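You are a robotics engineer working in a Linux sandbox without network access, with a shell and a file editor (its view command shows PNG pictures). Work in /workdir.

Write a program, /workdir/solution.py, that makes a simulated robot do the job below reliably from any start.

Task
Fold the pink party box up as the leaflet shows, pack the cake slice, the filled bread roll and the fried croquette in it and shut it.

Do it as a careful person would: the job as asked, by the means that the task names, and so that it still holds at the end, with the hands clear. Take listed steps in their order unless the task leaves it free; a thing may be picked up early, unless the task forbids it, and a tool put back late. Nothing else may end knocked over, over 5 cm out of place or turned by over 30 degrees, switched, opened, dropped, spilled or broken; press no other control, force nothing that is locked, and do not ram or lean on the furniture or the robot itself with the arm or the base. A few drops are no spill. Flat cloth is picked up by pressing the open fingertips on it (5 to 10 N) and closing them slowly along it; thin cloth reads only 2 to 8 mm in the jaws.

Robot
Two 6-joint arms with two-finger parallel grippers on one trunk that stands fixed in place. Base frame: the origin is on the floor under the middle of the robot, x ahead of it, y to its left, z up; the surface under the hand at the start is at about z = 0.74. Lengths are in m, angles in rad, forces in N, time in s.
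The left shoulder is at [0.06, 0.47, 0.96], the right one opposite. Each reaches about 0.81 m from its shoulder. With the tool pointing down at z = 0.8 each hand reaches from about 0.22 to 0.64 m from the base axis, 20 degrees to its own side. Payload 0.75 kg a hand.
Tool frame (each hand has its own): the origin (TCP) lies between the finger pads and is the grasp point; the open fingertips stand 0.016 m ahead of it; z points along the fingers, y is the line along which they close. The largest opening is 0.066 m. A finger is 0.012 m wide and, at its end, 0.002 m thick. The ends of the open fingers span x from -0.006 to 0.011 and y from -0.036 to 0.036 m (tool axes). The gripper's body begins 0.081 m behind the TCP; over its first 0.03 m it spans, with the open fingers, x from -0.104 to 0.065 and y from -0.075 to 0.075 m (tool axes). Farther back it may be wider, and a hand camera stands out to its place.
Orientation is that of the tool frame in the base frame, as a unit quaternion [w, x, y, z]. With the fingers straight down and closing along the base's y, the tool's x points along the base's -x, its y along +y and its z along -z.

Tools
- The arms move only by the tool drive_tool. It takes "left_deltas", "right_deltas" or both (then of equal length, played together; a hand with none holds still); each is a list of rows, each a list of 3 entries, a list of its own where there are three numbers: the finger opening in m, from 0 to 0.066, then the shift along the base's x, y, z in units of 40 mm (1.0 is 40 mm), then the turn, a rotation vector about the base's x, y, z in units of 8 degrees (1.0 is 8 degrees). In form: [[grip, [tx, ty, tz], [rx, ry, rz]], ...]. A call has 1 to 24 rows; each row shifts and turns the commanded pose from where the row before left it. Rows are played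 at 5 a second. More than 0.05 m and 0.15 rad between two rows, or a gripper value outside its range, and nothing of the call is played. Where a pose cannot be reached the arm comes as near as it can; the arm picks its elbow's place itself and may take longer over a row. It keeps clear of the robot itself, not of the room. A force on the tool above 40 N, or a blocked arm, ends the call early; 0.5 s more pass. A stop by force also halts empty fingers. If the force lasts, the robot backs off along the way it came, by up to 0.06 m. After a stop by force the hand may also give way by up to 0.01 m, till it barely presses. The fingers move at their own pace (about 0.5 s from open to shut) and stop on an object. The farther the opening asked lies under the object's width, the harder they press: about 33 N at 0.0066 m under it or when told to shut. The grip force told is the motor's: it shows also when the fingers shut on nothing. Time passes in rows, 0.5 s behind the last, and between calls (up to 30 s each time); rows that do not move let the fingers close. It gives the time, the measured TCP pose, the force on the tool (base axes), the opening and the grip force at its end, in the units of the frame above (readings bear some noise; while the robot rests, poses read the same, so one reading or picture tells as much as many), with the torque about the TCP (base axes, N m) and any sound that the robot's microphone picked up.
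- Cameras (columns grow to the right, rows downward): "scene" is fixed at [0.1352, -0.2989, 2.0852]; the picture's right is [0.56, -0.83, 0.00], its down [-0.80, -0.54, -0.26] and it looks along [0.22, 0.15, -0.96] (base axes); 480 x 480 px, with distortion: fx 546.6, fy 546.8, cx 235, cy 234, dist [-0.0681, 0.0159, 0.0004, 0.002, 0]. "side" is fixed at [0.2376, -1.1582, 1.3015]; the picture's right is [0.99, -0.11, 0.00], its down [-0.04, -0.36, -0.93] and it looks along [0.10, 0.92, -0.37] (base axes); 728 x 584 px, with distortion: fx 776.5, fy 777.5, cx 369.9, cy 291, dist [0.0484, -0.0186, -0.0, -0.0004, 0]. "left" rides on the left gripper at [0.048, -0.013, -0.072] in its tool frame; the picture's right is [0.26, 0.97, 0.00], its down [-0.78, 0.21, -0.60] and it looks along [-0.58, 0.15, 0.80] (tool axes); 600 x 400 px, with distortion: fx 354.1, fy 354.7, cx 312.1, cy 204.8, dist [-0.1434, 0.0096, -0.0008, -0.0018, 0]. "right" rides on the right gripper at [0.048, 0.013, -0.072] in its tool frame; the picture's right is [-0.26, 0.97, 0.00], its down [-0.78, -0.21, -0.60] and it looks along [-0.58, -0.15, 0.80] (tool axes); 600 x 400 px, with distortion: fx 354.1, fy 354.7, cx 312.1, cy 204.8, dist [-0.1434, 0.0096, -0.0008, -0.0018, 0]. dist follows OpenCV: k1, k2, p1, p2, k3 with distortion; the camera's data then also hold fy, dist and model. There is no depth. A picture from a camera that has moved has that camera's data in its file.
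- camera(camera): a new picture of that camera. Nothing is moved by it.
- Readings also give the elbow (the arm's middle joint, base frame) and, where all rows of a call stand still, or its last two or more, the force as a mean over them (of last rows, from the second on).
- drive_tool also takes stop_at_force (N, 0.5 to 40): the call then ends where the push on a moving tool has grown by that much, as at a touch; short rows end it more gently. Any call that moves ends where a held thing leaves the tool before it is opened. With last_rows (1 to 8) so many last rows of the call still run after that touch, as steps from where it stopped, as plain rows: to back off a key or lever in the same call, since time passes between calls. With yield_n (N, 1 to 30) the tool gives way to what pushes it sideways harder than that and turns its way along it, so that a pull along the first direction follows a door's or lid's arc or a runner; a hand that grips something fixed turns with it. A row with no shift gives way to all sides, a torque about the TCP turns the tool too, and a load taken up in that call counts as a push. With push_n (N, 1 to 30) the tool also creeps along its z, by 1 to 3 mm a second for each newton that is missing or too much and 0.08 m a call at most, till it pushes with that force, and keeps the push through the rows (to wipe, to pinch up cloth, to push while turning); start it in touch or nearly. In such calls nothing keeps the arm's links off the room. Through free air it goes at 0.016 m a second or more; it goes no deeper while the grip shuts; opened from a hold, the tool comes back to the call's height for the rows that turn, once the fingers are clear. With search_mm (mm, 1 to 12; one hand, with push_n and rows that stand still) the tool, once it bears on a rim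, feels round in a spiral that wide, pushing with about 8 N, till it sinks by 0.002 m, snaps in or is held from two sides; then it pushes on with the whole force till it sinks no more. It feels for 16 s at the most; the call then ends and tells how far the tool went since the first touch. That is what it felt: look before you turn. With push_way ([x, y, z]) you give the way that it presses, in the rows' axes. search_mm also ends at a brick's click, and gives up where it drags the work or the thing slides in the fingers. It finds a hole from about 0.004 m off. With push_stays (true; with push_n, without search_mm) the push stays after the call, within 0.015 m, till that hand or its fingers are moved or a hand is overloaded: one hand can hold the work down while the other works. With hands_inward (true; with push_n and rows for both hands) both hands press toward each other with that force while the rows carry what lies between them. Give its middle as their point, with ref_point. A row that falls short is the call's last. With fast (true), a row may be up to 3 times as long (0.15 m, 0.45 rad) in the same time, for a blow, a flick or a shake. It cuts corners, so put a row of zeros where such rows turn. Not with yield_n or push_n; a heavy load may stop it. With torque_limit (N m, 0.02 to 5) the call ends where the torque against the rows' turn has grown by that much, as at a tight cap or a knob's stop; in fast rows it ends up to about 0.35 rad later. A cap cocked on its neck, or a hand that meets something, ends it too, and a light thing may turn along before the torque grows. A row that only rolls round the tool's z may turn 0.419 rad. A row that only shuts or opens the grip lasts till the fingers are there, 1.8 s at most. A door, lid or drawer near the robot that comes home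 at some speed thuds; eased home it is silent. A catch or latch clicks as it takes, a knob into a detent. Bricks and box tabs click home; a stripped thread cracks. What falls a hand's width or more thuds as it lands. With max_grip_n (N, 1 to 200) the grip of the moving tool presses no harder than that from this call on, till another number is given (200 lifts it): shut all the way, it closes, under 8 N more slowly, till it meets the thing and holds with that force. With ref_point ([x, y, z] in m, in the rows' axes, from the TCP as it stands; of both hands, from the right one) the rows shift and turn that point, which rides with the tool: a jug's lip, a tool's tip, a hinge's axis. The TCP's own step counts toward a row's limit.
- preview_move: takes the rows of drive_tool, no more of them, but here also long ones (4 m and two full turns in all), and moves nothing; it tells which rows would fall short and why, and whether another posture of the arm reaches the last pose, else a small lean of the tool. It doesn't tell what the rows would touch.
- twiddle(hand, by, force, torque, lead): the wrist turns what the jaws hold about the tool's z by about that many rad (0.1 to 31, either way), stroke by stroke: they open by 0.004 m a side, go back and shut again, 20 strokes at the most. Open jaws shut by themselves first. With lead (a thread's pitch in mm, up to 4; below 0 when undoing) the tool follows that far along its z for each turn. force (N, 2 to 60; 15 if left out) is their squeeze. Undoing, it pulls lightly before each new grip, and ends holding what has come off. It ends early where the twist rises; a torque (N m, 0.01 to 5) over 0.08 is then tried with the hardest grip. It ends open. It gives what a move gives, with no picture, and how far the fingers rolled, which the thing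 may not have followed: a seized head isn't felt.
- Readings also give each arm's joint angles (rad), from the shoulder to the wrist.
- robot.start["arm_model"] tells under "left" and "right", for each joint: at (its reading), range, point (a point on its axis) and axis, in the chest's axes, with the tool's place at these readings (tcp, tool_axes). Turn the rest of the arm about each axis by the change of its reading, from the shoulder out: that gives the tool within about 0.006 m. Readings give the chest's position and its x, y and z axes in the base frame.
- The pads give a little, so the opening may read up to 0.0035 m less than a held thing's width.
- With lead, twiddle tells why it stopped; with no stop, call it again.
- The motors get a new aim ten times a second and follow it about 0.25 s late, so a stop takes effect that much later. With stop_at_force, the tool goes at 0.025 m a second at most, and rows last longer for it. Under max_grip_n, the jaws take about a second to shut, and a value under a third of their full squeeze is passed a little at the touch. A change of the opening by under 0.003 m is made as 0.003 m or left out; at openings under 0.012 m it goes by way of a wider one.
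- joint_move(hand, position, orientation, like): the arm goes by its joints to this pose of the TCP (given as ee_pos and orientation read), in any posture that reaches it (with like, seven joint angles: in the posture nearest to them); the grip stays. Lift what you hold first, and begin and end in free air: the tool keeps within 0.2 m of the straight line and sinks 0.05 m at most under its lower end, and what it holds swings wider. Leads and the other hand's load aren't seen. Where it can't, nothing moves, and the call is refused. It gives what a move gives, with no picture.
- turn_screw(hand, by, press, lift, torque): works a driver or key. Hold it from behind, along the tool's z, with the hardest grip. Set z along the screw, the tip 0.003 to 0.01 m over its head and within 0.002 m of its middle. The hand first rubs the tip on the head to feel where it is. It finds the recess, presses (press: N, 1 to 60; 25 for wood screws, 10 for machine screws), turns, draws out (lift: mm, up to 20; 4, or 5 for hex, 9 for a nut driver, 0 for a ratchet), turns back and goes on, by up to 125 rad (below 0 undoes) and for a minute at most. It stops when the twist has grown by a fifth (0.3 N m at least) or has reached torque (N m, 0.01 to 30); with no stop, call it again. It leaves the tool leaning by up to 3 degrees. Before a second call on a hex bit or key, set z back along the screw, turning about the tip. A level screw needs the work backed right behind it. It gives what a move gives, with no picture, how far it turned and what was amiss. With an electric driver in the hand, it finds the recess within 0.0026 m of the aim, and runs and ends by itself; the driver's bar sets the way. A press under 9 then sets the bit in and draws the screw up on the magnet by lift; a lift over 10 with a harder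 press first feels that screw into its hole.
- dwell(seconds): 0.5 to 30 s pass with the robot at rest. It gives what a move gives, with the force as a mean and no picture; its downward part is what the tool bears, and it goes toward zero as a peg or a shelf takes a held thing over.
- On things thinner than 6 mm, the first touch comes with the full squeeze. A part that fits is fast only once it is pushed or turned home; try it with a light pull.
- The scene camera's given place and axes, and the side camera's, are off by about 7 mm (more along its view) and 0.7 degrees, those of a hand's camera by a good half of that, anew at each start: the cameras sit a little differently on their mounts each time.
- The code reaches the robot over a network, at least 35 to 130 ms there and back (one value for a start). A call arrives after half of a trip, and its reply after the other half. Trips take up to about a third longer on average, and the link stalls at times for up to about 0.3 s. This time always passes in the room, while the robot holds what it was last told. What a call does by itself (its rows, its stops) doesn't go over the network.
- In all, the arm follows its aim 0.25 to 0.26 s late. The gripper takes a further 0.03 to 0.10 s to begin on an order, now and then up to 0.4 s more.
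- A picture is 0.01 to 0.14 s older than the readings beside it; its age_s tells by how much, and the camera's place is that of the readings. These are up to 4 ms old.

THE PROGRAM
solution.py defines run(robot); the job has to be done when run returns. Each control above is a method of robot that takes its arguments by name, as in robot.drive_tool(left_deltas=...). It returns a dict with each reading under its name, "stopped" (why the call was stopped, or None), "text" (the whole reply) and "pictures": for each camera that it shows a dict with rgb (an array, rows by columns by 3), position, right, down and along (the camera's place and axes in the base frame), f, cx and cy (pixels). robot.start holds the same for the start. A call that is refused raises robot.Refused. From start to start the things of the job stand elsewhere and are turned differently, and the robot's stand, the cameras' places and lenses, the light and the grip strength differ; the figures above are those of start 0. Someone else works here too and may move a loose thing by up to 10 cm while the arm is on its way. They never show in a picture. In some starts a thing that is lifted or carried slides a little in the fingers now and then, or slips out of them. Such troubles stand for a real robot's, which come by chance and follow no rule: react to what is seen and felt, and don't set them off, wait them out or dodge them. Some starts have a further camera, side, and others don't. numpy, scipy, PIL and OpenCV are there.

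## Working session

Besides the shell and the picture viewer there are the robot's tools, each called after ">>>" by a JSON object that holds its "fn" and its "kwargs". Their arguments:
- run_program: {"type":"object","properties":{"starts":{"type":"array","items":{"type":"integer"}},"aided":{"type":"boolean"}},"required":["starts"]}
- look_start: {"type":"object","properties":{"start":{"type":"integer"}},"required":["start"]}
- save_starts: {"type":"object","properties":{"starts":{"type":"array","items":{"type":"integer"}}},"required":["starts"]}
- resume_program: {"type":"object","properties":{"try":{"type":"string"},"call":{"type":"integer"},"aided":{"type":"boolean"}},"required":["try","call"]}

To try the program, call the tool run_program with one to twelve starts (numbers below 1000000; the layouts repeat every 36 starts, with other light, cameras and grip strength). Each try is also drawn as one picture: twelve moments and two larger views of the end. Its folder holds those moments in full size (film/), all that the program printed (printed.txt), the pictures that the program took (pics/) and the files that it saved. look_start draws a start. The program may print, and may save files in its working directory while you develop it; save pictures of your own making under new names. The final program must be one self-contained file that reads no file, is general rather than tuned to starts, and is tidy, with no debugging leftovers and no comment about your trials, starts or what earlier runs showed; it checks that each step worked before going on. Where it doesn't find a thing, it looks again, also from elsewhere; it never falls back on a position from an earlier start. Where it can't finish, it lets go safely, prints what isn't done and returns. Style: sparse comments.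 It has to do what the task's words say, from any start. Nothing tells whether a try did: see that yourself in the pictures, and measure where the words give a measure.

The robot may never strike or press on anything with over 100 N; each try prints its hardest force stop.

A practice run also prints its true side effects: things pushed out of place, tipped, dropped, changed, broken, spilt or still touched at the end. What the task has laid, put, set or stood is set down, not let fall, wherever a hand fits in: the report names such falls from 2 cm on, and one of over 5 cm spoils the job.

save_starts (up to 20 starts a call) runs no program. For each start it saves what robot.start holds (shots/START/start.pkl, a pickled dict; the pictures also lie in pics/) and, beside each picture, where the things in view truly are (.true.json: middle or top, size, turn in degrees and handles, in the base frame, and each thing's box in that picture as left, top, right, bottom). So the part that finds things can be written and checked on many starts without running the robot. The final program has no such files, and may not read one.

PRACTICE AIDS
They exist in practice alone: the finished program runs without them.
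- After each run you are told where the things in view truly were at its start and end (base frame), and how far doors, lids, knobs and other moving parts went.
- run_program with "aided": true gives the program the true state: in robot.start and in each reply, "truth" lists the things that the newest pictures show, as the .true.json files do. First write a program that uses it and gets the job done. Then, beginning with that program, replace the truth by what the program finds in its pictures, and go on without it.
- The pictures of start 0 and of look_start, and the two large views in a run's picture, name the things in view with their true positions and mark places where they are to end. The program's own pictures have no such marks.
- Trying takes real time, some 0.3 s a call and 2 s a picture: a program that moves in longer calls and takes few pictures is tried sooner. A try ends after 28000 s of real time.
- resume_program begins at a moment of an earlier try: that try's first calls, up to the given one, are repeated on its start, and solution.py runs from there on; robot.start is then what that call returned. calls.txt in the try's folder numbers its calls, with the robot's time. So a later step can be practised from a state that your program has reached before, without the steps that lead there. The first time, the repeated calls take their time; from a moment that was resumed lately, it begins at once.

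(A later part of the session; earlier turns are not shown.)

```bash
cd /workdir && cat dev/job.py
```

```text
def arc(hinge, out, deg, r, t=0):
    """The point r from the crease and t outside the middle of a panel folded by deg."""
    return hinge + (out * cos(deg) + Z * sin(deg)) * r + (out * sin(deg) - Z * cos(deg)) * t


def on_roll(box, angles, r):
    return on_panel(box, 'inner', dict(zip(('front', 'top', 'inner'), angles)), 0, -131.5 - r)


def on_lid(box, angles, r, x=0, inside=0):
    return on_panel(box, 'lid', dict(zip(('back', 'lid'), angles)), x, 124.6 + r, inside)


def ear_way(box, s, e, R, start, peak=155, r=45, grip=40):
    """Waypoints that roll the outer fingertip round an ear's crease, low down so that the side stays upright."""
    u, v = box.x * s, box.y * e
    hinge = box(s * 84, e * 63.2, 17)
    corners = [R @ (k, np.sign(R[:, 1] @ u) * t, 0) for k in (-6, 6) for t in (0, 2)]
    way, p, angles = [], None, np.linspace(peak, start - 4, 13)
    for a, b in zip(angles, np.r_[angles[1:], start - 14]):
        n = u * cos((a + b) / 2) + v * sin((a + b) / 2)
        corner = min(corners, key=lambda c: c @ n) * [1, 1, 0]
        if p is None:
            p = hinge + (v * cos(a) - u * sin(a)) * r + n * 1.5 - corner
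        way.append(at(p + pad(R, u, grip), R, grip, push=-n * (a + 30) / 130))
        p = hinge + rot(Z, (b - a) * s * e) @ (p + corner - hinge) - corner
    return [at(way[-1][0] + u * 13 - v * 10, R, OPEN)] + way[::-1]


def roll_way(box, R, now):
    """Waypoints for the inner finger to curl the front over the ears, while the outer one comes to back the wall."""
    out, way = -box.y, []
    for front, curl in ((35, 16), (48, 28), (60, 40), (69, 50), (75, 62), (79, 76), (82, 90), (85, 104), (87, 118), (89, 132),
                        (90, 146), (90, 160), (90, 172)):
        angles, total = (front, curl / 2, curl / 2), front + curl
        if total < 112:
            p = on_roll(box, angles, 56.5) - Z * 17 + out * 9
        else:
            p = on_roll(box, angles, 43) + out * 2 * (total < 180) + Z * 6 * abs(R[2, 0])
        grip = min(OPEN, (box(0, -68) - p) @ out + np.interp(total, (185, 215), (24, 0))) if total > 170 else OPEN
        push = arc(0, out, min(total, 190), 0, -np.interp(total, (60, 180, 230), (1, 4, 3)))
        way.append(at(p - pad(R, out, grip), R, grip, push))
    if now['top'] + now['inner'] < 75:
        return [at(way[0][0] + out * 20, R, OPEN)] + way
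    leaned = lean(out, 30) @ R      # already curled: the outer finger stands the wall up first
    wall = [arc(box(0, -66.6, 1.5), out, a, 50, 1.5) for a in np.linspace(now['front'] - 15, 90, 4)]
    return [at(p + pad(leaned, out), leaned, OPEN) for p in wall] + [at(way[-4][0] + Z * 10, R, 44)] + way[-4:]


def wing_way(box):
    """Waypoints that lift the lid by its near wing and so crease the back wall."""
    return [at(on_lid(box, angles, 68, -72, 26), lean(-box.y, sum(angles) * 0.38) @ down(box.y), 0)
            for angles in ((0, 0), (10, 4), (25, 8), (45, 12), (66, 12))]


def lid_way(box, path, depth=-1.5, force=1.5):
    """Waypoints for the inner finger to push the lid over, while the other one backs the rear wall."""
    R, way = lean(box.y, 38) @ down(box.x), []
    for *angles, r in path:
        if angles[0] < 65:
            p, push = on_lid(box, angles, r) - Z * 30 - box.y * 4, -box.y * force
        else:
            inward = arc(0, box.y, sum(angles), 0, -1)
            p, push = on_lid(box, angles, r) + inward * depth, inward * force
        way.append(at(p + pad(R, -box.y), R, OPEN, push))
    return way


class Job(Bench):
    FAR_SIDE, WALLS, LID, SHUT = Pose(360, 135, 12), Pose(418, 60, 2), Pose(408, -125, 2), Pose(385, 10, 0)
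    SLOTS = {'croquette': (8, 41, 24), 'bread roll': (-39, -2, 0), 'cake slice': (30, -6, 0)}      # x, y and the hand's lean
    ASIDE = -255

    def holds(self, spots):
        """Ways to press on one of these spots with shut fingers."""
        return [Option(a, [(p, lean(heading(home(a, p) + way), deg) @ down(heading(home(a, p) + bulk)), 0)], cost + deg / 10,
                       line=line, graze=6, margin=p[0] - self.table.near)
                for a in self.arms for line, p, cost in spots
                for way, deg in [(0, 10)] + [(way, deg) for way in (-60, -30, 0, 30, 60) for deg in (22, 34)]
                for bulk in (50, 95, 140, 180, 220, 265, 310)]

    def pushers(self, hinges, out, length, last):
        """Ways to push a panel's edge with the pad of the outer finger, up to last(hinge)."""
        along, options = np.cross(Z, out), []
        tilts, skews = (-30, -20, -10, 10, 20, 30), ((20, 12, 26)[self.attempt % 3], 27)
        for arm, (line, hinge), tilt, tip_in, bulk, skew in product(self.arms, hinges, tilts, (12, 17), (-1, 1), skews):
            R = rot(Z, skew * np.sign(tilt)) @ lean(along, tilt) @ lean(out, tip_in) @ down(along * bulk)
            tips = (arc(hinge, out, 0, length + 10), OPEN), (arc(hinge, out, 90, length - 14), 59), last(hinge)
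            poses = [(p + pad(R, out, grip), R, grip) for p, grip in tips]
            inset = (hinge + out * length)[0] - self.table.near
            options.append(Option(arm, poses, abs(line) / 20 + abs(tilt) / 10 + (17 - tip_in) / 3 + 8 * (skew != skews[0]),
                                  line=line, reach=555, margin=max(inset - 14, -inset - 4)))
        return options

    def lift_edge(self, arm, hinge, out, length):
        """Lift a panel off the table by the friction on its edge, so that it stays ajar. Gives the felt crease."""
        edge, force = arc(hinge, out, 0, length, 1.5), (10, 13, 8)[self.attempt % 3]
        self.go({arm: [at(edge + out * 10 + Z * 3, step=5), at(edge + out * 10, push=-Z * 2.5, step=3),
                       at(edge, push=-Z * 2.5 - out * 3, step=4), at(push=-Z * 2.5 - out * force)]})
        miss = arm.tip - edge
        felt = hinge + out * np.clip(miss @ out + 2, -8, 8) + Z * np.clip(miss[2], -4, 4)
        self.go({arm: [at(push=-Z * k - out * force) for k in (1.2, 0)] +
                      [at(arc(hinge, out, a, length, 1.5), push=-out * force) for a in (2, 6, *np.linspace(14, 42, 4))]})
        self.go({arm: [at(arc(felt, out, 25, length + 6, 1.5)), at(arc(felt, out, 0, length + 8, -4), step=8)]})
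        return felt

    def fold_over(self, worker, name, hinge, out, length, top, hold):
        """Lift a panel, get beneath it, and hold it folded to top so that it springs back to where it should stand."""
        arm, R = worker.arm, worker.R
        hinge = hinge + pad(R, out) + Z * 6 * abs(R[2, 0])
        if self.angles[name] < 12:
            hinge = self.lift_edge(arm, hinge, out, length)

        def over(a, push):
            grip = np.interp(a, (80, 150), (OPEN, 16))
            return at(arc(hinge, out, a, length - 14, 1.5) + pad(R, out, grip - OPEN), grip=grip, push=arc(0, out, a, 0, -push))

        way = [at(arc(hinge, out, 0, length + 6, 1.5) + Z * 2, step=4),
               at(arc(hinge, out, 0, length - 1, 1.5) + Z * 2, push=-out * 3, step=4)]
        way += [at(arc(hinge, out, a, length, 1.5) + R[:, 2] * 12, push=-out * 5) for a in range(18, 72, 9)]
        self.go({arm: way + [over(a, np.interp(a, (140, 170), (4, 11))) for a in np.linspace(80, top, 9)]}, hold=hold)
        self.go({arm: [over(a, 0) for a in np.linspace(top - 10, 80, 4)] +
                      [at(arc(hinge, out, 72, length - 5, 3)), at(arc(hinge, out, 76, length + 20, 3))]})

    def fold_side(self, s):
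        side, ears, lines = ('side', s), [('ear', s, 1), ('ear', s, -1)], (-45, 0, 45)

        def step(box):
            out = box.x * s
            return (self.pushers([(y, box(s * 81.5, y, 1.5)) for y in lines], out, 58.2, lambda c: (arc(c, out, 165, 44), 16)),
                    self.holds([(y, box(-s * 50, y + d, 3), abs(d) / 5)
                                for y in lines for d in (-20, 0, 20) if abs(y + d) < 50]),
                    [side], [{side: 135}, {side: 160, **dict.fromkeys(ears, -77)}])

        if s > 0 and not self.attempt:
            self.arrange(step, self.FAR_SIDE)
            self.calibrate()
        worker = self.engage(step, self.FAR_SIDE if s > 0 else self.WALLS)
        self.outcomes = [{side: a, **dict.fromkeys(ears, e)} for a, e in ((92, -35), (92, -15), (60, -15), (20, 0), (0, 0))]
        self.fold_over(worker, side, self.box(s * 81.5, worker.line, 1.5), self.box.x * s, 58.2, 167, 30)

    def fold_ear(self, s, e):
        ear = 'ear', s, e

        def step(box):
            options = []
            for arm, tilt, bulk in product(self.arms, (24, 30), (-1, 1)):
                way = ear_way(box, s, e, lean(box.y * e, tilt) @ down(box.y * bulk), self.angles[ear])
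                options.append(Option(arm, [way[i][:3] for i in (0, 4, 9, -1)], abs(tilt - 28) / 10, reach=580))
            return (options, self.holds([(0, box(-s * x, -e * y, 3), y / 10) for x in (0, 25, 50) for y in (-20, 0, 20, 40)]),
                    [('side', s), ear], [{ear: a} for a in (45, 90, 135)])

        worker = self.engage(step, self.WALLS)
        self.outcomes = [{('side', s): 82, ear: a} for a in (87, self.angles[ear])]
        arm, way = worker.arm, ear_way(self.box, s, e, worker.R, min(self.angles[ear], 70))
        self.go({arm: way}, hold=12)
        self.go({arm: [at(*point[:3]) for point in way[-2:-7:-1]] + [at(way[-6][0] + Z * 70)]})

    def raise_front(self):
        """The hand that holds a side lifts the box a little, so that the other gets a finger under the front."""
        def step(box):
            return (self.pushers([(0, box(0, -128, 1.5))], -box.y, 60, lambda _: (on_roll(box, (82, 28, 28), 44), OPEN)),
                    self.pinches(box), ['front', 'top', 'inner'], [dict(front=70, top=25, inner=25)])

        worker = self.engage(step, self.WALLS)
        sides = {('side', s): self.angles['side', s] - 2 for s in (1, -1)}
        self.outcomes = [dict(front=a, top=b, inner=b) | sides for a, b in ((41, 10), (15, 8), (0, 8), (0, 0))]
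        arm, R, box, out = worker.arm, worker.R, self.box, -self.box.y
        holder = self.left if arm is self.right else self.right
        level, shift = holder.aim(), pad(R, out) + Z * 6 * abs(R[2, 0])
        self.go({arm: [at(box(0, -198, 2) + shift, step=4)],
                 holder: [at(level[0] + Z * 11, rot(box.x, -2) @ level[1], step=4)]})
        way = [at(box(0, -184, 2) + shift, push=-out * 2, step=4)]
        way += [at(on_roll(box, a, 56.5) + shift + R[:, 2] * 12, push=-out * 2)
                for a in ((3, 10, 10), (8, 15, 15), (15, 19, 19), (25, 22, 22), (37, 24, 24))]
        way += [at(on_roll(box, a, 44) + shift, push=-out * 2)
                for a in ((50, 25, 25), (62, 26, 26), (72, 27, 27), (82, 28, 28))]
        self.go({arm: way, holder: [at(), at(), at(*level, step=4)]}, hold=2)
        self.go({arm: [at(on_roll(box, a, 44) + shift) for a in ((62, 22, 22), (45, 16, 16))] +
                      [at(on_roll(box, (30, 10, 10), 70) + shift + Z * 20)]})

    def square_side(self, s):
        box, things = self.box, [self.things(self.box)]
        options = ranked(o.rate(self.table, things) for o in self.pinches(box) if o.side == s)
        if not options:
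            raise Trouble('a side is out of reach')
        self.note('square', box, options[0].margin, options[:1])  #DEV
        self.approach(options[:1], box)
        self.pinch(options[0], box)
        self.inspect()

    def lock_tabs(self, arm, box, R):
        """Squeeze the double wall and rock it, which walks its tabs along the floor until they click into their slots."""
        self.go({arm: [at(grip=32), at(box(0, -59, 14), lean(box.y, -7) @ R, step=6)]})
        self.shut(arm, 200)
        for tilt in (0, 7, 0, -7) * 3 + (0,):
            self.go({arm: [at(R=lean(box.y, tilt) @ R)]}, hold=1)
            self.locked = arm.width < 12 and self.clicks > 0
            if self.locked and not tilt:
                break
        middle = (arm.tip - box.c) @ box.y
        self.open(arm, 30)
        return middle

    def level_top(self, arm, box, middle):
        """The fingers stay a little apart, so that no edge of the card jams between them."""
        self.go({arm: [at(box(0, middle, 85))]})
        for y in (middle + 1, middle + 4):
            self.go({arm: [at(box(0, y, 78), grip=4)]}, hold=2, free=True)
            self.go({arm: [at(box(0, y, 61), push=-Z * 14, step=5)]}, hold=2)
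            self.go({arm: [at(), at(box(0, y, 85))]})

    def roll_front(self):
        """Curl the front over the ears and lock it."""
        def step(box):
            options = []
            for arm, tilt, bulk in product(self.arms, (-20, -10, 0, 10, 20), (-1, 1)):
                way = roll_way(box, lean(box.x, tilt) @ down(box.x * bulk), self.angles)
                options.append(Option(arm, [way[i][:3] for i in (0, -6, -1)], abs(tilt) / 10, reach=570))
            return (options, self.pinches(box), ['front', 'top', 'inner', ('ear', 1, -1), ('ear', -1, -1)],
                    [dict(front=90, top=45, inner=45)])

        for s in (1, -1):
            if self.angles['front'] < 80 and (self.attempt or self.angles['side', s] < 87):
                self.square_side(s)
        worker = self.engage(step, self.WALLS)
        self.outcomes = [dict(front=a, top=b, inner=c)
                         for a, b, c in ((90, 90, 90), (52, 56, 44), (50, 30, 70), (47, 12, 45), (47, 22, 8))]
        arm, R, box = worker.arm, worker.poses[-1][1], self.box
        way = roll_way(box, R, self.angles)
        self.go({arm: way[:-4]})
        if arm.tip[2] > arm.aim()[0][2] + 9:
            raise Trouble('the front does not curl over')
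        self.go({arm: way[-4:]}, step=4)      # slowly, as the jaws run ahead of the arm
        for _ in range(4):
            middle = self.lock_tabs(arm, box, R)
            if self.locked:
                del self.outcomes[1:]
                self.estimate.fold({name: 90 for s in (-1, 1) for name in (('side', s), ('ear', s, -1))}, 1)
                return self.level_top(arm, box, middle)
        self.go({arm: [at(box(0, -66, 30), grip=OPEN), at(box(0, -75, 115), step=10)]})

    def fold_wing(self, s):
        wing = 'wing', s

        def step(box):
            out = box.x * s
            return (self.pushers([(0, box(s * 77.2, 201, 1.5))], out, 49.8, lambda c: (arc(c, out, 165, 36), 16)),
                    self.holds([(0, box(-s * x, 201 + d, 3), abs(d) / 5 + (55 - x) / 10)
                                for x in (25, 40, 55) for d in (-20, 0, 20)]),
                    [wing], [{wing: 135}])

        worker = self.engage(step, self.LID)
        self.outcomes = [{wing: a} for a in (98, 60, 20, 0)]
        self.fold_over(worker, wing, self.box(s * 77.2, 201, 1.5), self.box.x * s, 49.8, 163, 25)

    def fold_flap(self):
        """Only part way: the flap's spring against the front wall is what keeps the lid shut."""
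        def step(box):
            lines = (-30, 0, 30)
            return (self.pushers([(x, box(x, 247.1, 1.5)) for x in lines], box.y, 49.6, lambda c: (arc(c, box.y, 120, 36), 38)),
                    self.holds([(x, box(x + d, y, 3), abs(d) / 5) for x in lines for d in (-15, 0, 15) for y in (135, 150)]),
                    ['flap'], [{'flap': 120}])

        worker = self.engage(step, self.LID)
        self.outcomes = [{'flap': a} for a in (70, 45, 20, 0)]
        self.fold_over(worker, 'flap', self.box(worker.line, 247.1, 1.5), self.box.y, 49.6, 118, 25)

    def set_aside(self, kind):
        food, table = self.foods[kind], self.table
        others = [f for f in self.foods.values() if f is not food]
        taken = np.vstack([panel_points(self.box, self.angles, PANELS)] + [f.points for f in others])
        spots = [np.array([x, y, TABLE]) for x in range(260, 561, 20) for y in range(self.ASIDE - 25, -460, -20)
                 if x > table.near + 50 and y > table.right + 50]
        spots = [p for p in spots if table.room(p[None]) > 70 and np.linalg.norm((taken - p)[:, :2], axis=1).min() > 62]
        if not spots:
            raise Trouble(f'no room is found for the {kind}')
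        spot = min(spots, key=lambda p: np.linalg.norm(p - food.centre) + 2 * max(p[0] - 500, 0))
        places = [(Food(kind, spot, heading(a)), 1, np.eye(3), abs(sin(a)) * 4) for a in range(0, 360, 45)]
        clear = all(f.gap(np.linspace(food.centre, spot, 30)) > 48 for f in others)
        self.carry(kind, lambda food: self.transfers(food, places, 16 if clear else 42, True))

    def packed(self, kind):
        """In the box and, as far as can be had, out of the way of the lid's wings and flap; these nudge round things aside."""
        food = self.foods[kind]
        x, y, _ = ((food.points - self.box.c) @ self.box.R).T
        clear = np.abs(x).max() < 68 and y.min() > -48
        return food.inside(self.box) and (clear or kind != 'cake slice' or self.attempt > 2)

    def pack(self, kind):
        self.arrange(self.lid_step, self.SHUT)
        box, others = self.box, [f for f in self.foods.values() if f.kind != kind]
        x, y, deg = self.SLOTS[kind]
        places = [(Food(kind, box(x + dx, y + dy), box.x * way), 5 + deg / 10, lean(-box.y, deg), np.hypot(dx, dy) / 1.5)
                  for way in (1, -1) for dx in (0, -5, 5) for dy in (0, -4, 4)]
        places = [place for place in places if all(f.gap(place[0].points) > 4 for f in others)]

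        def aim(p):
            self.confirm(box, self.left)
            return box.carried(self.box, p)

        if not self.transfers(self.foods[kind], places, 74, False):
            self.set_aside(kind)
        self.carry(kind, lambda food: self.transfers(food, places, 74, False), aim)

    def raise_back(self):
        def step(box):
            way = wing_way(box)
            return ([Option(self.left, [(*way[0][:2], 36), way[2][:3], way[-1][:3]])],
                    self.holds([(0, box(x, y, 3), x / 10) for x in (0, 25) for y in (-10, 10)]),
                    ['back', 'lid', 'flap', ('wing', 1), ('wing', -1)], [{'back': 70}])

        arm = self.engage(step, self.SHUT).arm
        self.outcomes = [dict(back=a, lid=b) for a, b in ((26, 0), (10, 15), (0, 0))]
        way = wing_way(self.box)
        self.go({arm: [at(way[0][0], step=8)]})
        self.shut(arm, 6)
        self.go({arm: way}, step=15, hold=20)
        self.go({arm: [way[-2]]})
        self.open(arm, 30)
        self.go({arm: [at(arm.tip - arm.R[:, 2] * 70)]})

    def lid_step(self, box):
        way = lid_way(box, ((25, 0, 124), (62, 10, 124), (90, 90, 50)))
        holds = [(box(0, -58, 62), lean(-box.y, 58) @ down(box.x), 0), (box(0, -51, 92), lean(-box.y, 36) @ down(box.x), 0)]
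        worker = Option(self.left, [point[:3] for point in way], shared=2, graze=99)
        return [worker], [Option(self.right, holds, graze=99)], [], [{}]

    def shut_lid(self):
        """One hand pushes the lid over; the other holds the front, steers the flap in behind it and presses the lid home."""
        worker, holder = self.arrange(self.lid_step, self.SHUT)
        arm, other, planned = worker.arm, holder.arm, self.box
        self.approach([holder], planned)
        self.press({other: planned.carried(self.box, holder.p)}, 8)
        self.confirm(planned, other)
        self.outcomes = [dict(back=a, lid=b, flap=c)
                         for a, b, c in ((88, 92, 87), (85, 75, 75), (59, 54, 60), (50, 25, 65), (26, 5, 70))]
        box, out = self.box, self.box.y
        p, R, grip, *_ = lid_way(box, [(25, 0, 124)])[0]

        def lower(lid, ways):
            self.go({arm: lid_way(box, [(90, lid, 50 / sin(lid))], 2, 4), **ways})
            if arm.tip[2] > arm.aim()[0][2] + 12:
                raise Trouble('the lid does not go down')

        self.travel({arm: (p + out * 25, R, grip)}, 210)
        self.go({arm: lid_way(box, ((25, 5, 124), (45, 5, 124), (62, 10, 124), (70, 10, 66), (85, 14, 66), (90, 25, 66),
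                                    (90, 40, 52), (90, 54, 47), (90, 56, 58)))})
        self.go({other: [at(other.tip), at(other.tip + Z * 5 - out * 2, step=3), at(box(0, -105, 72))]})
        self.go({arm: lid_way(box, [(90, 61, 57)]), other: [at(box(0, -115, 125), holder.poses[1][1]), at(box(0, -73, 135))]})
        self.go({other: [at(box(0, y, z), push=out * 2, step=8) for y, z in ((-63, 105), (-51, 92))]})
        for y, z, lid in ((-52, 82, 66), (-54, 71, 76)):
            lower(lid, {other: [at(box(0, y, z), push=out * 2, step=8)]})
        self.go({other: [at(box(0, -100, 92))]})
        for lid in (83, 90):
            lower(lid, {})
        self.go({other: [at(box(0, -40, 92)), at(box(0, -40, 62), push=-Z * 4, step=6)]}, hold=10)
        self.go({arm: [at(arm.tip + Z * 60 + out * 10, step=10)], other: [at(other.tip), at(other.tip + Z * 60, step=10)]})

    def steps(self):
        """What is to be done: its name, how, and whether it is done."""
        def folded(name, least):
            return lambda: self.angles[name] > least

        steps = [('find the things', self.survey, lambda: bool(self.foods)),
                 ('clear the table', lambda: self.set_aside(self.in_the_way()[0].kind), lambda: not self.in_the_way())]
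        steps += [('fold up a side', partial(self.fold_side, s), folded(('side', s), 75)) for s in (1, -1)]
        steps += [('fold in an ear', partial(self.fold_ear, s, e), folded(('ear', s, e), 76 - 6 * e))
                  for e in (1, -1) for s in (1, -1)]
        steps += [('raise the front', self.raise_front, folded('front', 25)),
                  ('lock the front wall', self.roll_front, lambda: self.locked and self.angles['front'] > 80)]
        steps += [('fold a wing of the lid', partial(self.fold_wing, s), folded(('wing', s), 80)) for s in (1, -1)]
        steps += [('fold the flap of the lid', self.fold_flap, folded('flap', 55))]
        steps += [('raise the back wall', self.raise_back, lambda: self.angles['back'] + self.angles['lid'] > 18)]
        steps += [('pack the ' + kind, partial(self.pack, kind), partial(self.packed, kind)) for kind in self.SLOTS]
        return steps + [('shut the lid', self.shut_lid, lambda: self.angles['back'] + self.angles['lid'] > 170)]

    def in_the_way(self):
        return sorted((f for f in self.foods.values() if f.centre[1] > self.ASIDE), key=lambda f: f.centre[1])

    def see_through(self, action, done):
        """Do a step until it is seen to be done; after a trouble, nothing is tried before the box is found again."""
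        troubles, unsure = 0, False
        for self.attempt in range(10):
            try:
                if unsure:
                    self.recover()
                unsure = False
                if done() or troubles > 5:
                    break
                action()
                if self.outcomes != [{}]:
                    self.inspect()
            except (Trouble, ValueError, IndexError) as trouble:      # the latter two: a fit or a search came up empty
                print('trying again:', trouble)
                troubles, unsure = troubles + 1, True
        return not unsure and done()

    def recover(self):
        self.let_go()
        if self.foods:
            self.inspect()
            if self.angles['back'] < 40:
                with suppress(Trouble):
                    self.find_foods()


def run(robot):
    job = Job(robot, robot.start)
    steps = job.steps()
    while steps and job.see_through(*steps[0][1:]):
        steps.pop(0)
    if steps:
        with suppress(Trouble):
            job.let_go()
        print('not done:', ', '.join(name for name, _, _ in steps))
```

```bash
cd /workdir && head -c 6000 runs/094_start133/log.txt; echo; cat runs/094_start133/printed.txt | tail -20
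```

```text
=== step 0 find the things from call 0 cpu 0
#7 inspect 552/1 at 437,361,8 err [4.  7.1 0.3] | box=433,354,8
#10 calibrate 113/1 at 439,361,8 err [5.6 6.8 0.3] |
#13 calibrate 106/0 at 439,359,8 err [5.7 5.3 0.4] |
#16 calibrate 43/0 at 439,359,8 err [5.6 5.3 0.4] |
#18 calibrate 150/0 at 439,359,8 err [5.5 5.1 0.4] |
#22 calibrate 88/1 at 438,359,8 err [5.3 4.8 0.5] |
#25 calibrate 125/0 at 438,359,8 err [5.3 5.  0.5] |
cal left mount [ 1.1 -0.5 -4.7]+-[0.8 1.  0.9] dq [-0.   0.   0.1 -0.8 -1.7 -4.3] right mount [-0.1 -0.9 -1.5]+-[3.1 3.4 5.1] dq [-0.9 -0.3 -0.2  3.7  0.  -2.1]
#28 survey 193/1 at 438,359,8 err [5.3 5.  0.5] |
table 290.0 -404.0 foods cake [484. -16.] err [7.1 4.2] -1 t0 brea [ 490. -128.] err [6.3 3.7] -87 t0 croq [ 612. -103.] err [5.2 4.1] -1 t0
=== step 1 clear the table from call 31 cpu 4
grasp brea [ 490. -127.] err [6.4 4.5] -87 t0
carry [ 500. -280.] m=24 r:24(j7) c=0 z=[0. 0.] b=[ 1. -0.] 0
  #35 carry r:e=[3 2 3] F=[-8 -6  3] g=66 |
close brea [ 491. -128.] err [7.2 4.4] -87 t0 shift [ 0.8 -0.2] z [-0.  0.]
  #37 carry r:e=[ 1 -1  1] F=[1 1 2] g=66 |
  #38 carry r:e=[ 1 -2  0] F=[-1 -1  2] g=66 |
  #39 shut r:e=[ 1 -2 -2] F=[-4 -3  4] g=41 |
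  #40 carry r:e=[ 0 -1 -1] F=[ 8  4 -4] g=41 |
  #41 carry r:e=[ 0 -1  0] F=[0 1 2] g=41 |
  #42 carry r:e=[0 0 0] F=[0 0 3] g=41 |
  #43 open r:e=[ 1  0 -1] F=[1 2 2] g=58 |
  #44 carry r:e=[ 1 -1 -2] F=[ 8  3 -2] g=66 |
carried brea [ 500. -282.] err [7.1 2.8] -86 t0 in box axes [ -33.1 -643.3]
grasp croq [604. -99.] err [-2.7  8.2] 0 t0
carry [ 400. -280.] m=12 r:12(j7) c=7 z=[0.2 0.6] b=[-0.3 -0.7] 0
  #49 carry r:e=[4 2 5] F=[-6 -3  3] g=66 |
close croq [605. -98.] err [-1.8  9.3] 0 t0 shift [0.9 1. ] z [0.2 0.6]
  #51 carry r:e=[1 0 3] F=[-10  -6   2] g=46 |
  #52 carry r:e=[1 1 3] F=[-9 -5  3] g=46 |
  #53 shut r:e=[2 2 3] F=[-6 -3  3] g=23 |
  #54 carry r:e=[-2 -1 -6] F=[ 9  3 -4] g=23 |
  #55 carry r:e=[0 0 1] F=[-7 -4  2] g=23 |
  #56 carry r:e=[2 0 1] F=[-6 -4  5] g=23 |
  #57 open r:e=[3 1 0] F=[-3 -1  2] g=31 |
  #58 carry r:e=[ 0  0 -3] F=[11  3 -2] g=66 |
carried croq [ 407. -282.] err [4.8 2. ] 0 t0 in box axes [-125.3 -629.4]
trying again: no room is found for the cake slice
  #60 let_go r:e=[-1  2  2] F=[-10  -4   2] g=66 |
#65 inspect 536/1 at 438,359,8 err [5.1 5.1 0.4] |
table 290.0 -404.0 foods cake [484. -16.] err [6.9 4.1] -2 t0 brea [ 499. -282.] err [6. 3.] -86 t0 croq [ 406. -279.] err [4.4 5.1] 1 t0
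trying again: no room is found for the cake slice
#73 inspect 530/1 at 438,359,8 err [5.2 4.9 0.3] |
table 290.0 -404.0 foods cake [484. -16.] err [7.  4.1] -2 t0 brea [ 499. -282.] err [5.8 3.1] -86 t0 croq [ 406. -279.] err [4.3 5.2] 1 t0
trying again: no room is found for the cake slice
#81 inspect 538/1 at 438,359,8 err [5.3 4.9 0.3] |
table 290.0 -404.0 foods cake [484. -16.] err [7.  4.2] -0 t0 brea [ 499. -282.] err [5.5 3.1] -86 t0 croq [ 406. -278.] err [4.2 5.7] 1 t0
trying again: no room is found for the cake slice
#89 inspect 531/1 at 438,359,8 err [5.4 5.2 0.3] |
table 290.0 -404.0 foods cake [484. -16.] err [7.4 4.3] -1 t0 brea [ 498. -282.] err [5.3 3.4] -86 t0 croq [ 406. -278.] err [3.9 6.4] 0 t0
trying again: no room is found for the cake slice
#97 inspect 535/1 at 438,359,8 err [5.4 5.3 0.3] |
table 290.0 -404.0 foods cake [484. -16.] err [7.2 4.4] -1 t0 brea [ 498. -282.] err [4.9 3.5] -86 t0 croq [ 406. -277.] err [3.8 6.9] 0 t0
trying again: no room is found for the cake slice
#105 inspect 530/1 at 439,359,8 err [5.5 5.2 0.3] |
table 290.0 -404.0 foods cake [484. -16.] err [7.  4.5] -1 t0 brea [ 498. -281.] err [4.7 3.6] -86 t0 croq [ 406. -277.] err [3.7 6.9] 1 t0
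NOT DONE clear the table

1 trying again: no room is found for the cake slice
1 trying again: no room is found for the cake slice
1 trying again: no room is found for the cake slice
1 trying again: no room is found for the cake slice
1 trying again: no room is found for the cake slice
1 trying again: no room is found for the cake slice
1 NOT DONE clear the table cpu 15
```

```bash
cd /workdir && cat dev/see.py
```

```text
CREASES = list(PANELS)[1:]


def outline_samples(spacing=6):
    """Points along every panel's outline: its number, the point, and the way out of the panel there."""
    rows = []
    for number, (_, _, _, outline) in enumerate(PANELS.values()):
        corners = np.array(outline, float)
        sense = np.sign(cv2.contourArea(corners.astype(np.float32), True))
        for a, b in zip(corners, np.roll(corners, -1, 0)):
            n, (dx, dy) = int(np.linalg.norm(b - a) / spacing), unit(b - a)
            rows += [(number, *(a + (b - a) * (i + 0.5) / n), 0, dy * sense, -dx * sense, 0) for i in range(n)]
    rows = np.array(rows)
    return rows[:, 0].astype(int), rows[:, 1:4], rows[:, 4:]


PANEL_OF, EDGE_POINTS, EDGE_OUT = outline_samples()
EDGE_ALONG = np.cross(Z, EDGE_OUT)


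def sample(image, pixels):
    pixels = pixels.astype(np.float32)
    return cv2.remap(image, pixels[..., 0], pixels[..., 1], cv2.INTER_LINEAR, borderMode=cv2.BORDER_REPLICATE)


class Picture:
    def __init__(self, data, arm=None):
        self.name, self.arm = arm.name if arm else 'scene', arm
        self.rgb = cv2.GaussianBlur(data['rgb'].astype(np.float32), (0, 0), 0.7) + 4
        self.size = np.array(self.rgb.shape[1::-1])
        self.balance(np.ones(3))
        self.K = np.array([[data['f'], 0, data['cx']], [0, data.get('fy', data['f']), data['cy']], [0, 0, 1]])
        self.dist = np.array(data.get('dist', np.zeros(5)), float)
        self.mount = np.array(data['position']) * 1000, frame(np.array(data['along']), np.array(data['down']))
        if arm:
            self.q = arm.q - arm.offset
            p, R, _ = arm.kin.forward(self.q)
            self.mount = R.T @ (self.mount[0] - p), R.T @ self.mount[1]

    def balance(self, white):
        r, g, b = (self.rgb / white.astype(np.float32)).transpose(2, 0, 1)
        self.light = (r + g + b) / 3
        self.yellow = ((r + g) / 2 - b) / self.light
        self.pink = (r + 1.7 * b - 2.7 * g) / self.light - 0.6 * np.maximum(self.yellow - 0.15, 0)
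        self.light /= np.percentile(self.light, 85)

    def bare(self, pixels):
        return self.shows(pixels) & (sample(self.light, pixels) > 0.55) & (np.abs(sample(self.yellow, pixels)) < 0.15)

    def table_colour(self):
        _, pixels, seen = self.plan(0, (420, 50), (110, 500), 5)
        bright = seen & (sample(self.light, pixels) > 0.6) & (sample(self.yellow, pixels) < 0.45)
        pink = sample(self.pink, pixels)[bright]
        return np.median(sample(self.rgb, pixels)[bright][pink <= np.percentile(pink, 25)], 0)

    def place(self, error, offset=None):
        """Put the camera where it truly is, given the errors of its mount and of the arm's joints."""
        p, R = self.arm.kin.forward(self.q + offset)[:2] if self.arm else (np.zeros(3), np.eye(3))
        self.p, self.R = p + R @ (self.mount[0] + error[:3]), R @ turn(error[3:]) @ self.mount[1]

    def project(self, points):
        local = (points - self.p) @ self.R
        xy = local[..., :2] / np.maximum(local[..., 2:], 1)
        xy /= np.maximum(1, np.linalg.norm(xy, axis=-1, keepdims=True) / 1.5)
        x, y = xy[..., 0], xy[..., 1]
        k1, k2, p1, p2, k3 = self.dist
        r = x * x + y * y
        radial = 1 + r * (k1 + r * (k2 + r * k3))
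        return np.stack([x * radial + 2 * p1 * x * y + p2 * (r + 2 * x * x),
                         y * radial + p1 * (r + 2 * y * y) + 2 * p2 * x * y], -1) * self.K[[0, 1], [0, 1]] + self.K[:2, 2]

    def shows(self, pixels):
        return ((pixels > 4) & (pixels < self.size - 5)).all(-1)

    def plan(self, height, centre, half, step):
        """A level grid of points, with the pixels that show them and whether these lie in the picture."""
        axes = [c + np.arange(-h, h + 1e-3, step) for c, h in zip(centre, half)]
        grid = np.stack(np.meshgrid(*axes, [TABLE + height], indexing='ij'), -1)[:, :, 0]
        pixels = self.project(grid)
        return grid, pixels, self.shows(pixels)

    def edges(self, pixels, normals, reach):
        """How far out along each normal the card ends against the table, and whether it does so clearly."""
        steps = np.arange(-reach - 5, reach + 6)
        line = pixels[:, None] + normals[:, None] * steps[:, None]
        pink, light = sample(self.pink, line), sample(self.light, line)

        def part(values, *offsets):
            return np.mean([values[:, 5 + k:len(steps) - 5 + k] for k in offsets], 0)

        drop = part(pink, -3, -2, -1) - part(pink, 1, 2, 3)
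        good = (drop > 0.17) & (part(pink, -3, -2) > 0.15) & (np.minimum(part(light, 3, 4), part(light, 5)) > 0.45)
        good &= self.shows(line[:, 5:-5])
        best = np.argmax(good * drop * (1 - 0.5 * np.abs(steps[5:-5]) / reach), 1)
        slope = np.maximum(-np.diff(np.take_along_axis(pink, best[:, None] + np.arange(2, 9), 1)), 0) ** 2 + 1e-9
        return steps[5 + best] + slope @ np.arange(-2.5, 3) / slope.sum(1), good[np.arange(len(best)), best]


class Estimate:
    """The blank's pose and fold angles with the errors of the cameras and joints, in one Kalman filter."""
    BOX, FOLDS = np.arange(3), np.arange(3, 18)
    CAMERA = {'scene': np.arange(18, 24), 'left': np.arange(24, 30), 'right': np.arange(30, 36)}
    OFFSET = {'left': np.arange(36, 42), 'right': np.arange(42, 48)}
    DELTA = np.r_[np.full(18, 0.1), np.tile([0.1] * 3 + [1e-4] * 3, 3), np.full(12, 1e-4)]

    def __init__(self):
        self.x = np.zeros(48)
        self.P = np.diag(np.r_[500, 500, 90, [0.3] * 15, 7, 7, 12, [0.7 * D] * 3, ([3.5, 3.5, 6] + [0.4 * D] * 3) * 2,
                               np.array([1.5, 1, 1, 3.5, 2, 3] * 2) * D] ** 2)

    @property
    def box(self):
        return Pose(*self.x[self.BOX])

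    @property
    def angles(self):
        return dict(zip(CREASES, self.x[self.FOLDS]))

    def put(self, index, values, spread):
        self.x[index] = values
        self.P[index], self.P[:, index] = 0, 0
        self.loosen(index, spread)

    def loosen(self, index, spread):
        self.P[index, index] += np.square(spread)

    def fold(self, angles, spread=8):
        self.put(self.FOLDS[[CREASES.index(name) for name in angles]], list(angles.values()), spread)

    def place(self, picture, x=None):
        x = self.x if x is None else x
        picture.place(x[self.CAMERA[picture.name]], x[self.OFFSET[picture.name]] if picture.arm else None)
        return picture

    def frames(self, x):
        box = Pose(*x[self.BOX])
        R, t = map(np.array, zip(*panel_frames(dict(zip(CREASES, x[self.FOLDS]))).values()))
        return box.R @ R, t @ box.R.T + box.c

    def silhouette(self, picture, x):
        """The mask of the card's faces, and the outline samples on its rim: number, point, normal and pixels per mm."""
        R, t = self.frames(x)
        inside = np.einsum('ni,ni->n', R[:, :, 2], self.place(picture, x).p - t) > 1.5
        local, R, t = EDGE_POINTS + Z * 3 * inside[PANEL_OF, None], R[PANEL_OF], t[PANEL_OF]
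        points = np.einsum('nij,nj->ni', R, local) + t
        pixels = picture.project(points)
        mask = np.zeros(picture.size[::-1], np.uint8)
        for number in range(len(PANELS)):
            cv2.fillPoly(mask, [np.round(pixels[PANEL_OF == number] * 8).astype(np.int32)], 1, shift=3)
        out, along = (picture.project(points + np.einsum('nij,nj->ni', R, way)) - pixels for way in (EDGE_OUT, EDGE_ALONG))
        normals = along[:, ::-1] * [1, -1] / (np.linalg.norm(along, axis=1, keepdims=True) + 1e-9)
        normals *= np.sign(np.sum(normals * out, 1, keepdims=True))
        scale = picture.K[0, 0] / np.linalg.norm(points - picture.p, axis=1)
        steps = np.c_[-2 - scale, -4 - scale, 2 + 2 * scale, 3 + 4 * scale, 4 + 7 * scale]
        cover = sample(mask, pixels[:, None] + normals[:, None] * steps[..., None])
        rim = np.nonzero(picture.shows(pixels) & (cover == [1, 1, 0, 0, 0]).all(1))[0]
        return mask, rim, local[rim], normals[rim], scale[rim]

    def fit(self, picture):
        """Fit the card's rim to the picture, if it fits. Gives how many rim samples agree and how many don't."""
        x, prior, reach = self.x, np.linalg.inv(self.P), None
        active = np.r_[self.BOX, self.FOLDS, self.CAMERA[picture.name], self.OFFSET.get(picture.name, self.BOX[:0])]
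        while reach is None or reach > 2:
            _, rim, local, normals, scale = self.silhouette(picture, x)
            if len(rim) < 8:
                return 0, 0

            def pixels(x):
                R, t = self.frames(x)
                return self.place(picture, x).project(np.einsum('nij,nj->ni', R[PANEL_OF[rim]], local) + t[PANEL_OF[rim]])

            now, J = pixels(x), np.zeros((len(rim), len(x)))
            for i in active:
                J[:, i] = np.sum((pixels(x + np.eye(len(x))[i] * self.DELTA[i]) - now) * normals, 1) / self.DELTA[i]
            reach = reach * 0.6 if reach else min(4 + 2.5 * np.percentile(np.sum(J @ self.P * J, 1), 85) ** 0.5, 70)
            miss, found = picture.edges(now, normals, max(int(reach), 3))
            noise, rest = 0.4 + 0.5 * scale, miss
            for k in (3, 2, 1.5, 1, 1):
                weights = found / (3 * noise + reach / 3) ** 2 / (1 + (rest / (noise + reach / 4) / k) ** 2) ** 2
                P = np.linalg.inv(prior + J.T * weights @ J)
                new = self.x + P @ (J.T * weights) @ (miss + J @ (x - self.x))
                rest = miss - J @ (new - x)
            x = new
        across = pixels(x)[:, None] + normals[:, None] * np.outer(3 + 2 * noise, (-1, 1))[..., None]
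        pink, light = sample(picture.pink, across).T, sample(picture.light, across).T
        agree = found & (np.abs(rest) < 2.5 * noise)
        differ = ~agree & ((pink[0] < 0.12) & (light[0] > 0.62) | (pink[1] > 0.2) & (light[1] > 0.4))
        self.debug = pixels(x), agree, differ, (x - self.x) @ prior @ (x - self.x)  #DEV
        agree, differ, surprise = agree.sum(), differ.sum(), (x - self.x) @ prior @ (x - self.x)
        if agree < 12 + 1.5 * differ or surprise > 60:
            return 0, differ + agree * (surprise > 60)
        self.x, self.P = x, (P + P.T) / 2
        return agree, differ

    def measure(self, pictures, name):
        """Swing a panel to where its free edges lie on edges in the pictures, also against other card."""
        (_, point, out, _), number = PANELS[name], list(PANELS).index(name)
        free = (PANEL_OF == number) & ((EDGE_POINTS[:, :2] - point) @ out > 12)
        free &= (np.abs(EDGE_POINTS[:, 0]) > 90) | (name == 'flap')
        angles, box = np.arange(-60, 131, 3), self.box
        frames = [panel_frames({**self.angles, name: a})[name] for a in angles]
        points, ahead = (np.array([(EDGE_POINTS[free] + Z * 1.5 + way) @ R.T + t for R, t in frames]) @ box.R.T + box.c
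                         for way in (0, EDGE_ALONG[free]))
        score = 0.05 * (np.abs(angles - self.angles[name]) < 20)
        for picture in map(self.place, pictures):
            pixels = picture.project(points)
            along = picture.project(ahead) - pixels
            reach = 1 + 2 * picture.K[0, 0] / np.linalg.norm(points - picture.p, axis=2, keepdims=True)
            across = along[..., ::-1] * [1, -1] / (np.linalg.norm(along, axis=2, keepdims=True) + 1e-9) * reach
            light = np.array([sample(picture.light, pixels + across * k) for k in np.linspace(-1, 1, 7)])
            contrast = np.minimum(np.ptp(np.log(light), axis=0) / 0.18, 1) * (light.min(0) > 0.3) * picture.shows(pixels)
            score += contrast.mean(1) / len(pictures)
        best = angles[score > score.max() - 0.03].mean()
        self.scores[name] = round(best), round(score.max(), 2), round(score[np.abs(angles - best) > 20].max(), 2)  #DEV
        if score.max() > max(0.55, 0.12 + score[np.abs(angles - best) > 20].max()):
            self.fold({name: best}, 3)

    scores = {}  #DEV

    def search(self, picture, yaws):
        """The pose at which the card's shape best covers what is pink, found in a plan view at 4 mm a pixel."""
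        grid, pixels, seen = self.place(picture).plan(3, (450, 100), (600, 800), 4)
        votes = np.where(sample(picture.pink, pixels) > 0.17, 1.0, -1.0 * (sample(picture.light, pixels) > 0.6)) * seen
        i, j, found = 135, 200, []
        for yaw in yaws:
            mask = self.silhouette(picture, np.r_[grid[i, j, :2], yaw, self.x[3:]])[0]
            shape = sample(mask, pixels[i - 80:i + 81, j - 80:j + 81])
            score = cv2.matchTemplate(votes.astype(np.float32), shape.astype(np.float32), cv2.TM_CCORR) / shape.sum()
            found.append((score.max(), *grid[80:-80, 80:-80].reshape(-1, 3)[score.argmax(), :2], yaw))
        return max(found)


def blobs(mask, joined=None):
    count, labels = cv2.connectedComponents((mask if joined is None else joined).astype(np.uint8))
    return [mask & (labels == i) for i in range(1, count)]


def grown(mask, radius):
    return cv2.distanceTransform((~mask).astype(np.uint8), cv2.DIST_L2, 5) <= radius


def square(size):
    return np.ones((int(size), int(size)), np.uint8)


class Table:
    """The table's near and right edges and the leaflet that stands on it, from a scene picture."""

    def __init__(self, picture, blank):
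        grid, pixels, seen = picture.plan(0, (550, 0), (400, 700), 4)
        x, y, top = grid[:, 0, 0], grid[0, :, 1], picture.bare(pixels)
        self.near = x[(top[:, (y > -300) & (y < 400)].mean(1) < 0.25) & (x < 400)].max(initial=x[0])
        self.right = y[(top[(x > self.near + 20) & (x < 650)].mean(0) < 0.2) & (y < -250)].max(initial=y[0])
        prints = seen & (sample(picture.pink, pixels) > 0.15) & ~grown(sample(blank, pixels) > 0, 5)
        prints &= (grid[..., 0] > self.near + 200) & (grid[..., 1] > self.right + 40)
        prints = cv2.erode(prints.astype(np.uint8), square(3)) > 0
        if prints.sum() < 100:
            raise Trouble('the leaflet is not in view')
        hull = ConvexHull(grid[max(blobs(prints, grown(prints, 11)), key=np.sum)][:, :2])
        nx, ny, _ = hull.equations[np.argmax(-hull.equations[:, 0] * np.ptp(hull.points[hull.simplices, 1], axis=1))]
        self.faces = np.array([(nx, ny), (-ny, nx), (ny, -nx)])
        self.bounds = (hull.points @ self.faces.T).max(0) + (24, 45, 30)

    def widen(self, picture):
        """Follow the top to the right in a further picture, since it may run out of the scene camera's view."""
        grid, pixels, _ = picture.plan(0, (480, self.right - 80), (160, 80), 4)
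        top = picture.bare(pixels) & (np.abs(sample(picture.pink, pixels)) < 0.15)
        self.right = grid[0, top.mean(0) < 0.2, 1].max(initial=self.right - 160)

    def room(self, points):
        """How far these points stay from the leaflet, which leans back and reaches beyond its drawings."""
        return (points[:, :2] @ self.faces.T - self.bounds + (points[:, 2:] - TABLE) * (0.5, 0, 0)).max(1).min()


class Food:
    # length, width, height and corner radius
    SIZES = {'cake slice': (54, 42, 28, 1), 'bread roll': (51, 51, 28, 25), 'croquette': (58, 24, 21, 9)}

    def __init__(self, kind, centre, axis):
        self.kind, self.centre, self.axis = kind, np.r_[centre[:2], TABLE], axis
        self.length, self.width, self.height, corner = self.SIZES[kind]
        half = np.array([self.length, self.width]) / 2
        flat = np.stack(np.meshgrid(*np.linspace(-half, half, 9).T), -1).reshape(-1, 2)
        core = np.clip(flat, corner - half, half - corner)
        flat = core + (flat - core) / np.maximum(np.linalg.norm(flat - core, axis=1, keepdims=True) / corner, 1)
        self.points = self.centre + flat @ [axis, np.cross(Z, axis)] + Z * (self.height - min(corner, 6))

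    def inside(self, box):
        return (np.abs((self.centre - box.c) @ box.R) < (80, 62, 1)).all()

    def carried(self, box, other):
        return Food(self.kind, box.carried(other, self.centre), other.R @ box.R.T @ self.axis)

    def gap(self, points):
        return np.linalg.norm(self.points[:, None, :2] - points[:, :2], axis=2).min(initial=999)


def patch_shape(points, smear=np.zeros(3)):
    """A patch's middle, long axis, length and width, less the smear of its height in a slanted view."""
    values, vectors = np.linalg.eigh((np.cov(points.T) - np.outer(smear, smear) / 16)[:2, :2])
    return points.mean(0), np.r_[vectors[:, 1], 0], *(4 * np.sqrt(np.maximum(values[::-1], 1)))


def find_cake(picture, table, *window):
    """By the row of three blue dots on its icing."""
    grid, pixels, seen = picture.plan(30, *window)
    step, turns = window[-1], np.array([rot(Z, a) for a in range(0, 180, 6)])
    blue = np.where(sample(picture.light, pixels) > 0.5, -sample(picture.yellow, pixels), -1).astype(np.float32)
    seen &= (grid[..., 0] > table.near) & (grid[..., 1] > table.right)
    spots = np.argwhere(seen & (blue > 0.04) & (cv2.morphologyEx(blue, cv2.MORPH_TOPHAT, square(16 / step)) > 0.02))[:30000]
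    if not len(spots):
        return []
    pattern = np.array([(x, y, 0) for y in (0, -12, 12) for x in (-15, 0, 15)]) @ turns.transpose(0, 2, 1)
    values = sample(blue, (spots[:, None] + pattern[..., :2].reshape(-1, 2) / step)[..., ::-1]).reshape(-1, len(turns), 9)
    score = (values[..., :3].min(2) - np.maximum(values[..., 3:].max(2), 0)) * (values.min(2) > -0.3)
    spot, way = np.unravel_index(score.argmax(), score.shape)
    if score.max() < 0.025:
        return []
    near = (np.abs((grid - grid[tuple(spots[spot])]) @ turns[way])[..., :2] < (24, 11)).all(2)
    dots = near & (blue > values[spot, way, :3].min() - score.max() / 2)
    return [Food('cake slice', *patch_shape(grid[dots])[:2])]


def find_foods(picture, table, centre=(480, -30), half=(300, 600), step=2):
    """The foods in view; the roll and the croquette show as a round and a long orange patch."""
    cake = find_cake(picture, table, centre, half, step)
    grid, pixels, seen = picture.plan(14, centre, half, step)
    seen &= (grid[..., 0] > table.near) & (grid[..., 1] > table.right)
    mask = seen & (sample(picture.yellow, pixels) > 0.45) & (sample(picture.light, pixels) > 0.25)
    foods = list(cake)
    for patch in blobs(cv2.morphologyEx(mask.astype(np.uint8), cv2.MORPH_OPEN, square(10 / step)) > 0):
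        ray = grid[patch].mean(0) - picture.p
        middle, axis, length, width = patch_shape(grid[patch], 24 * ray / ray[2])
        if 42 < length < 75 and width > 17 and all(f.gap(middle[None]) > 10 for f in cake):
            foods.append(Food('bread roll', middle, X) if width > 38 else Food('croquette', middle, axis))
    return foods
```

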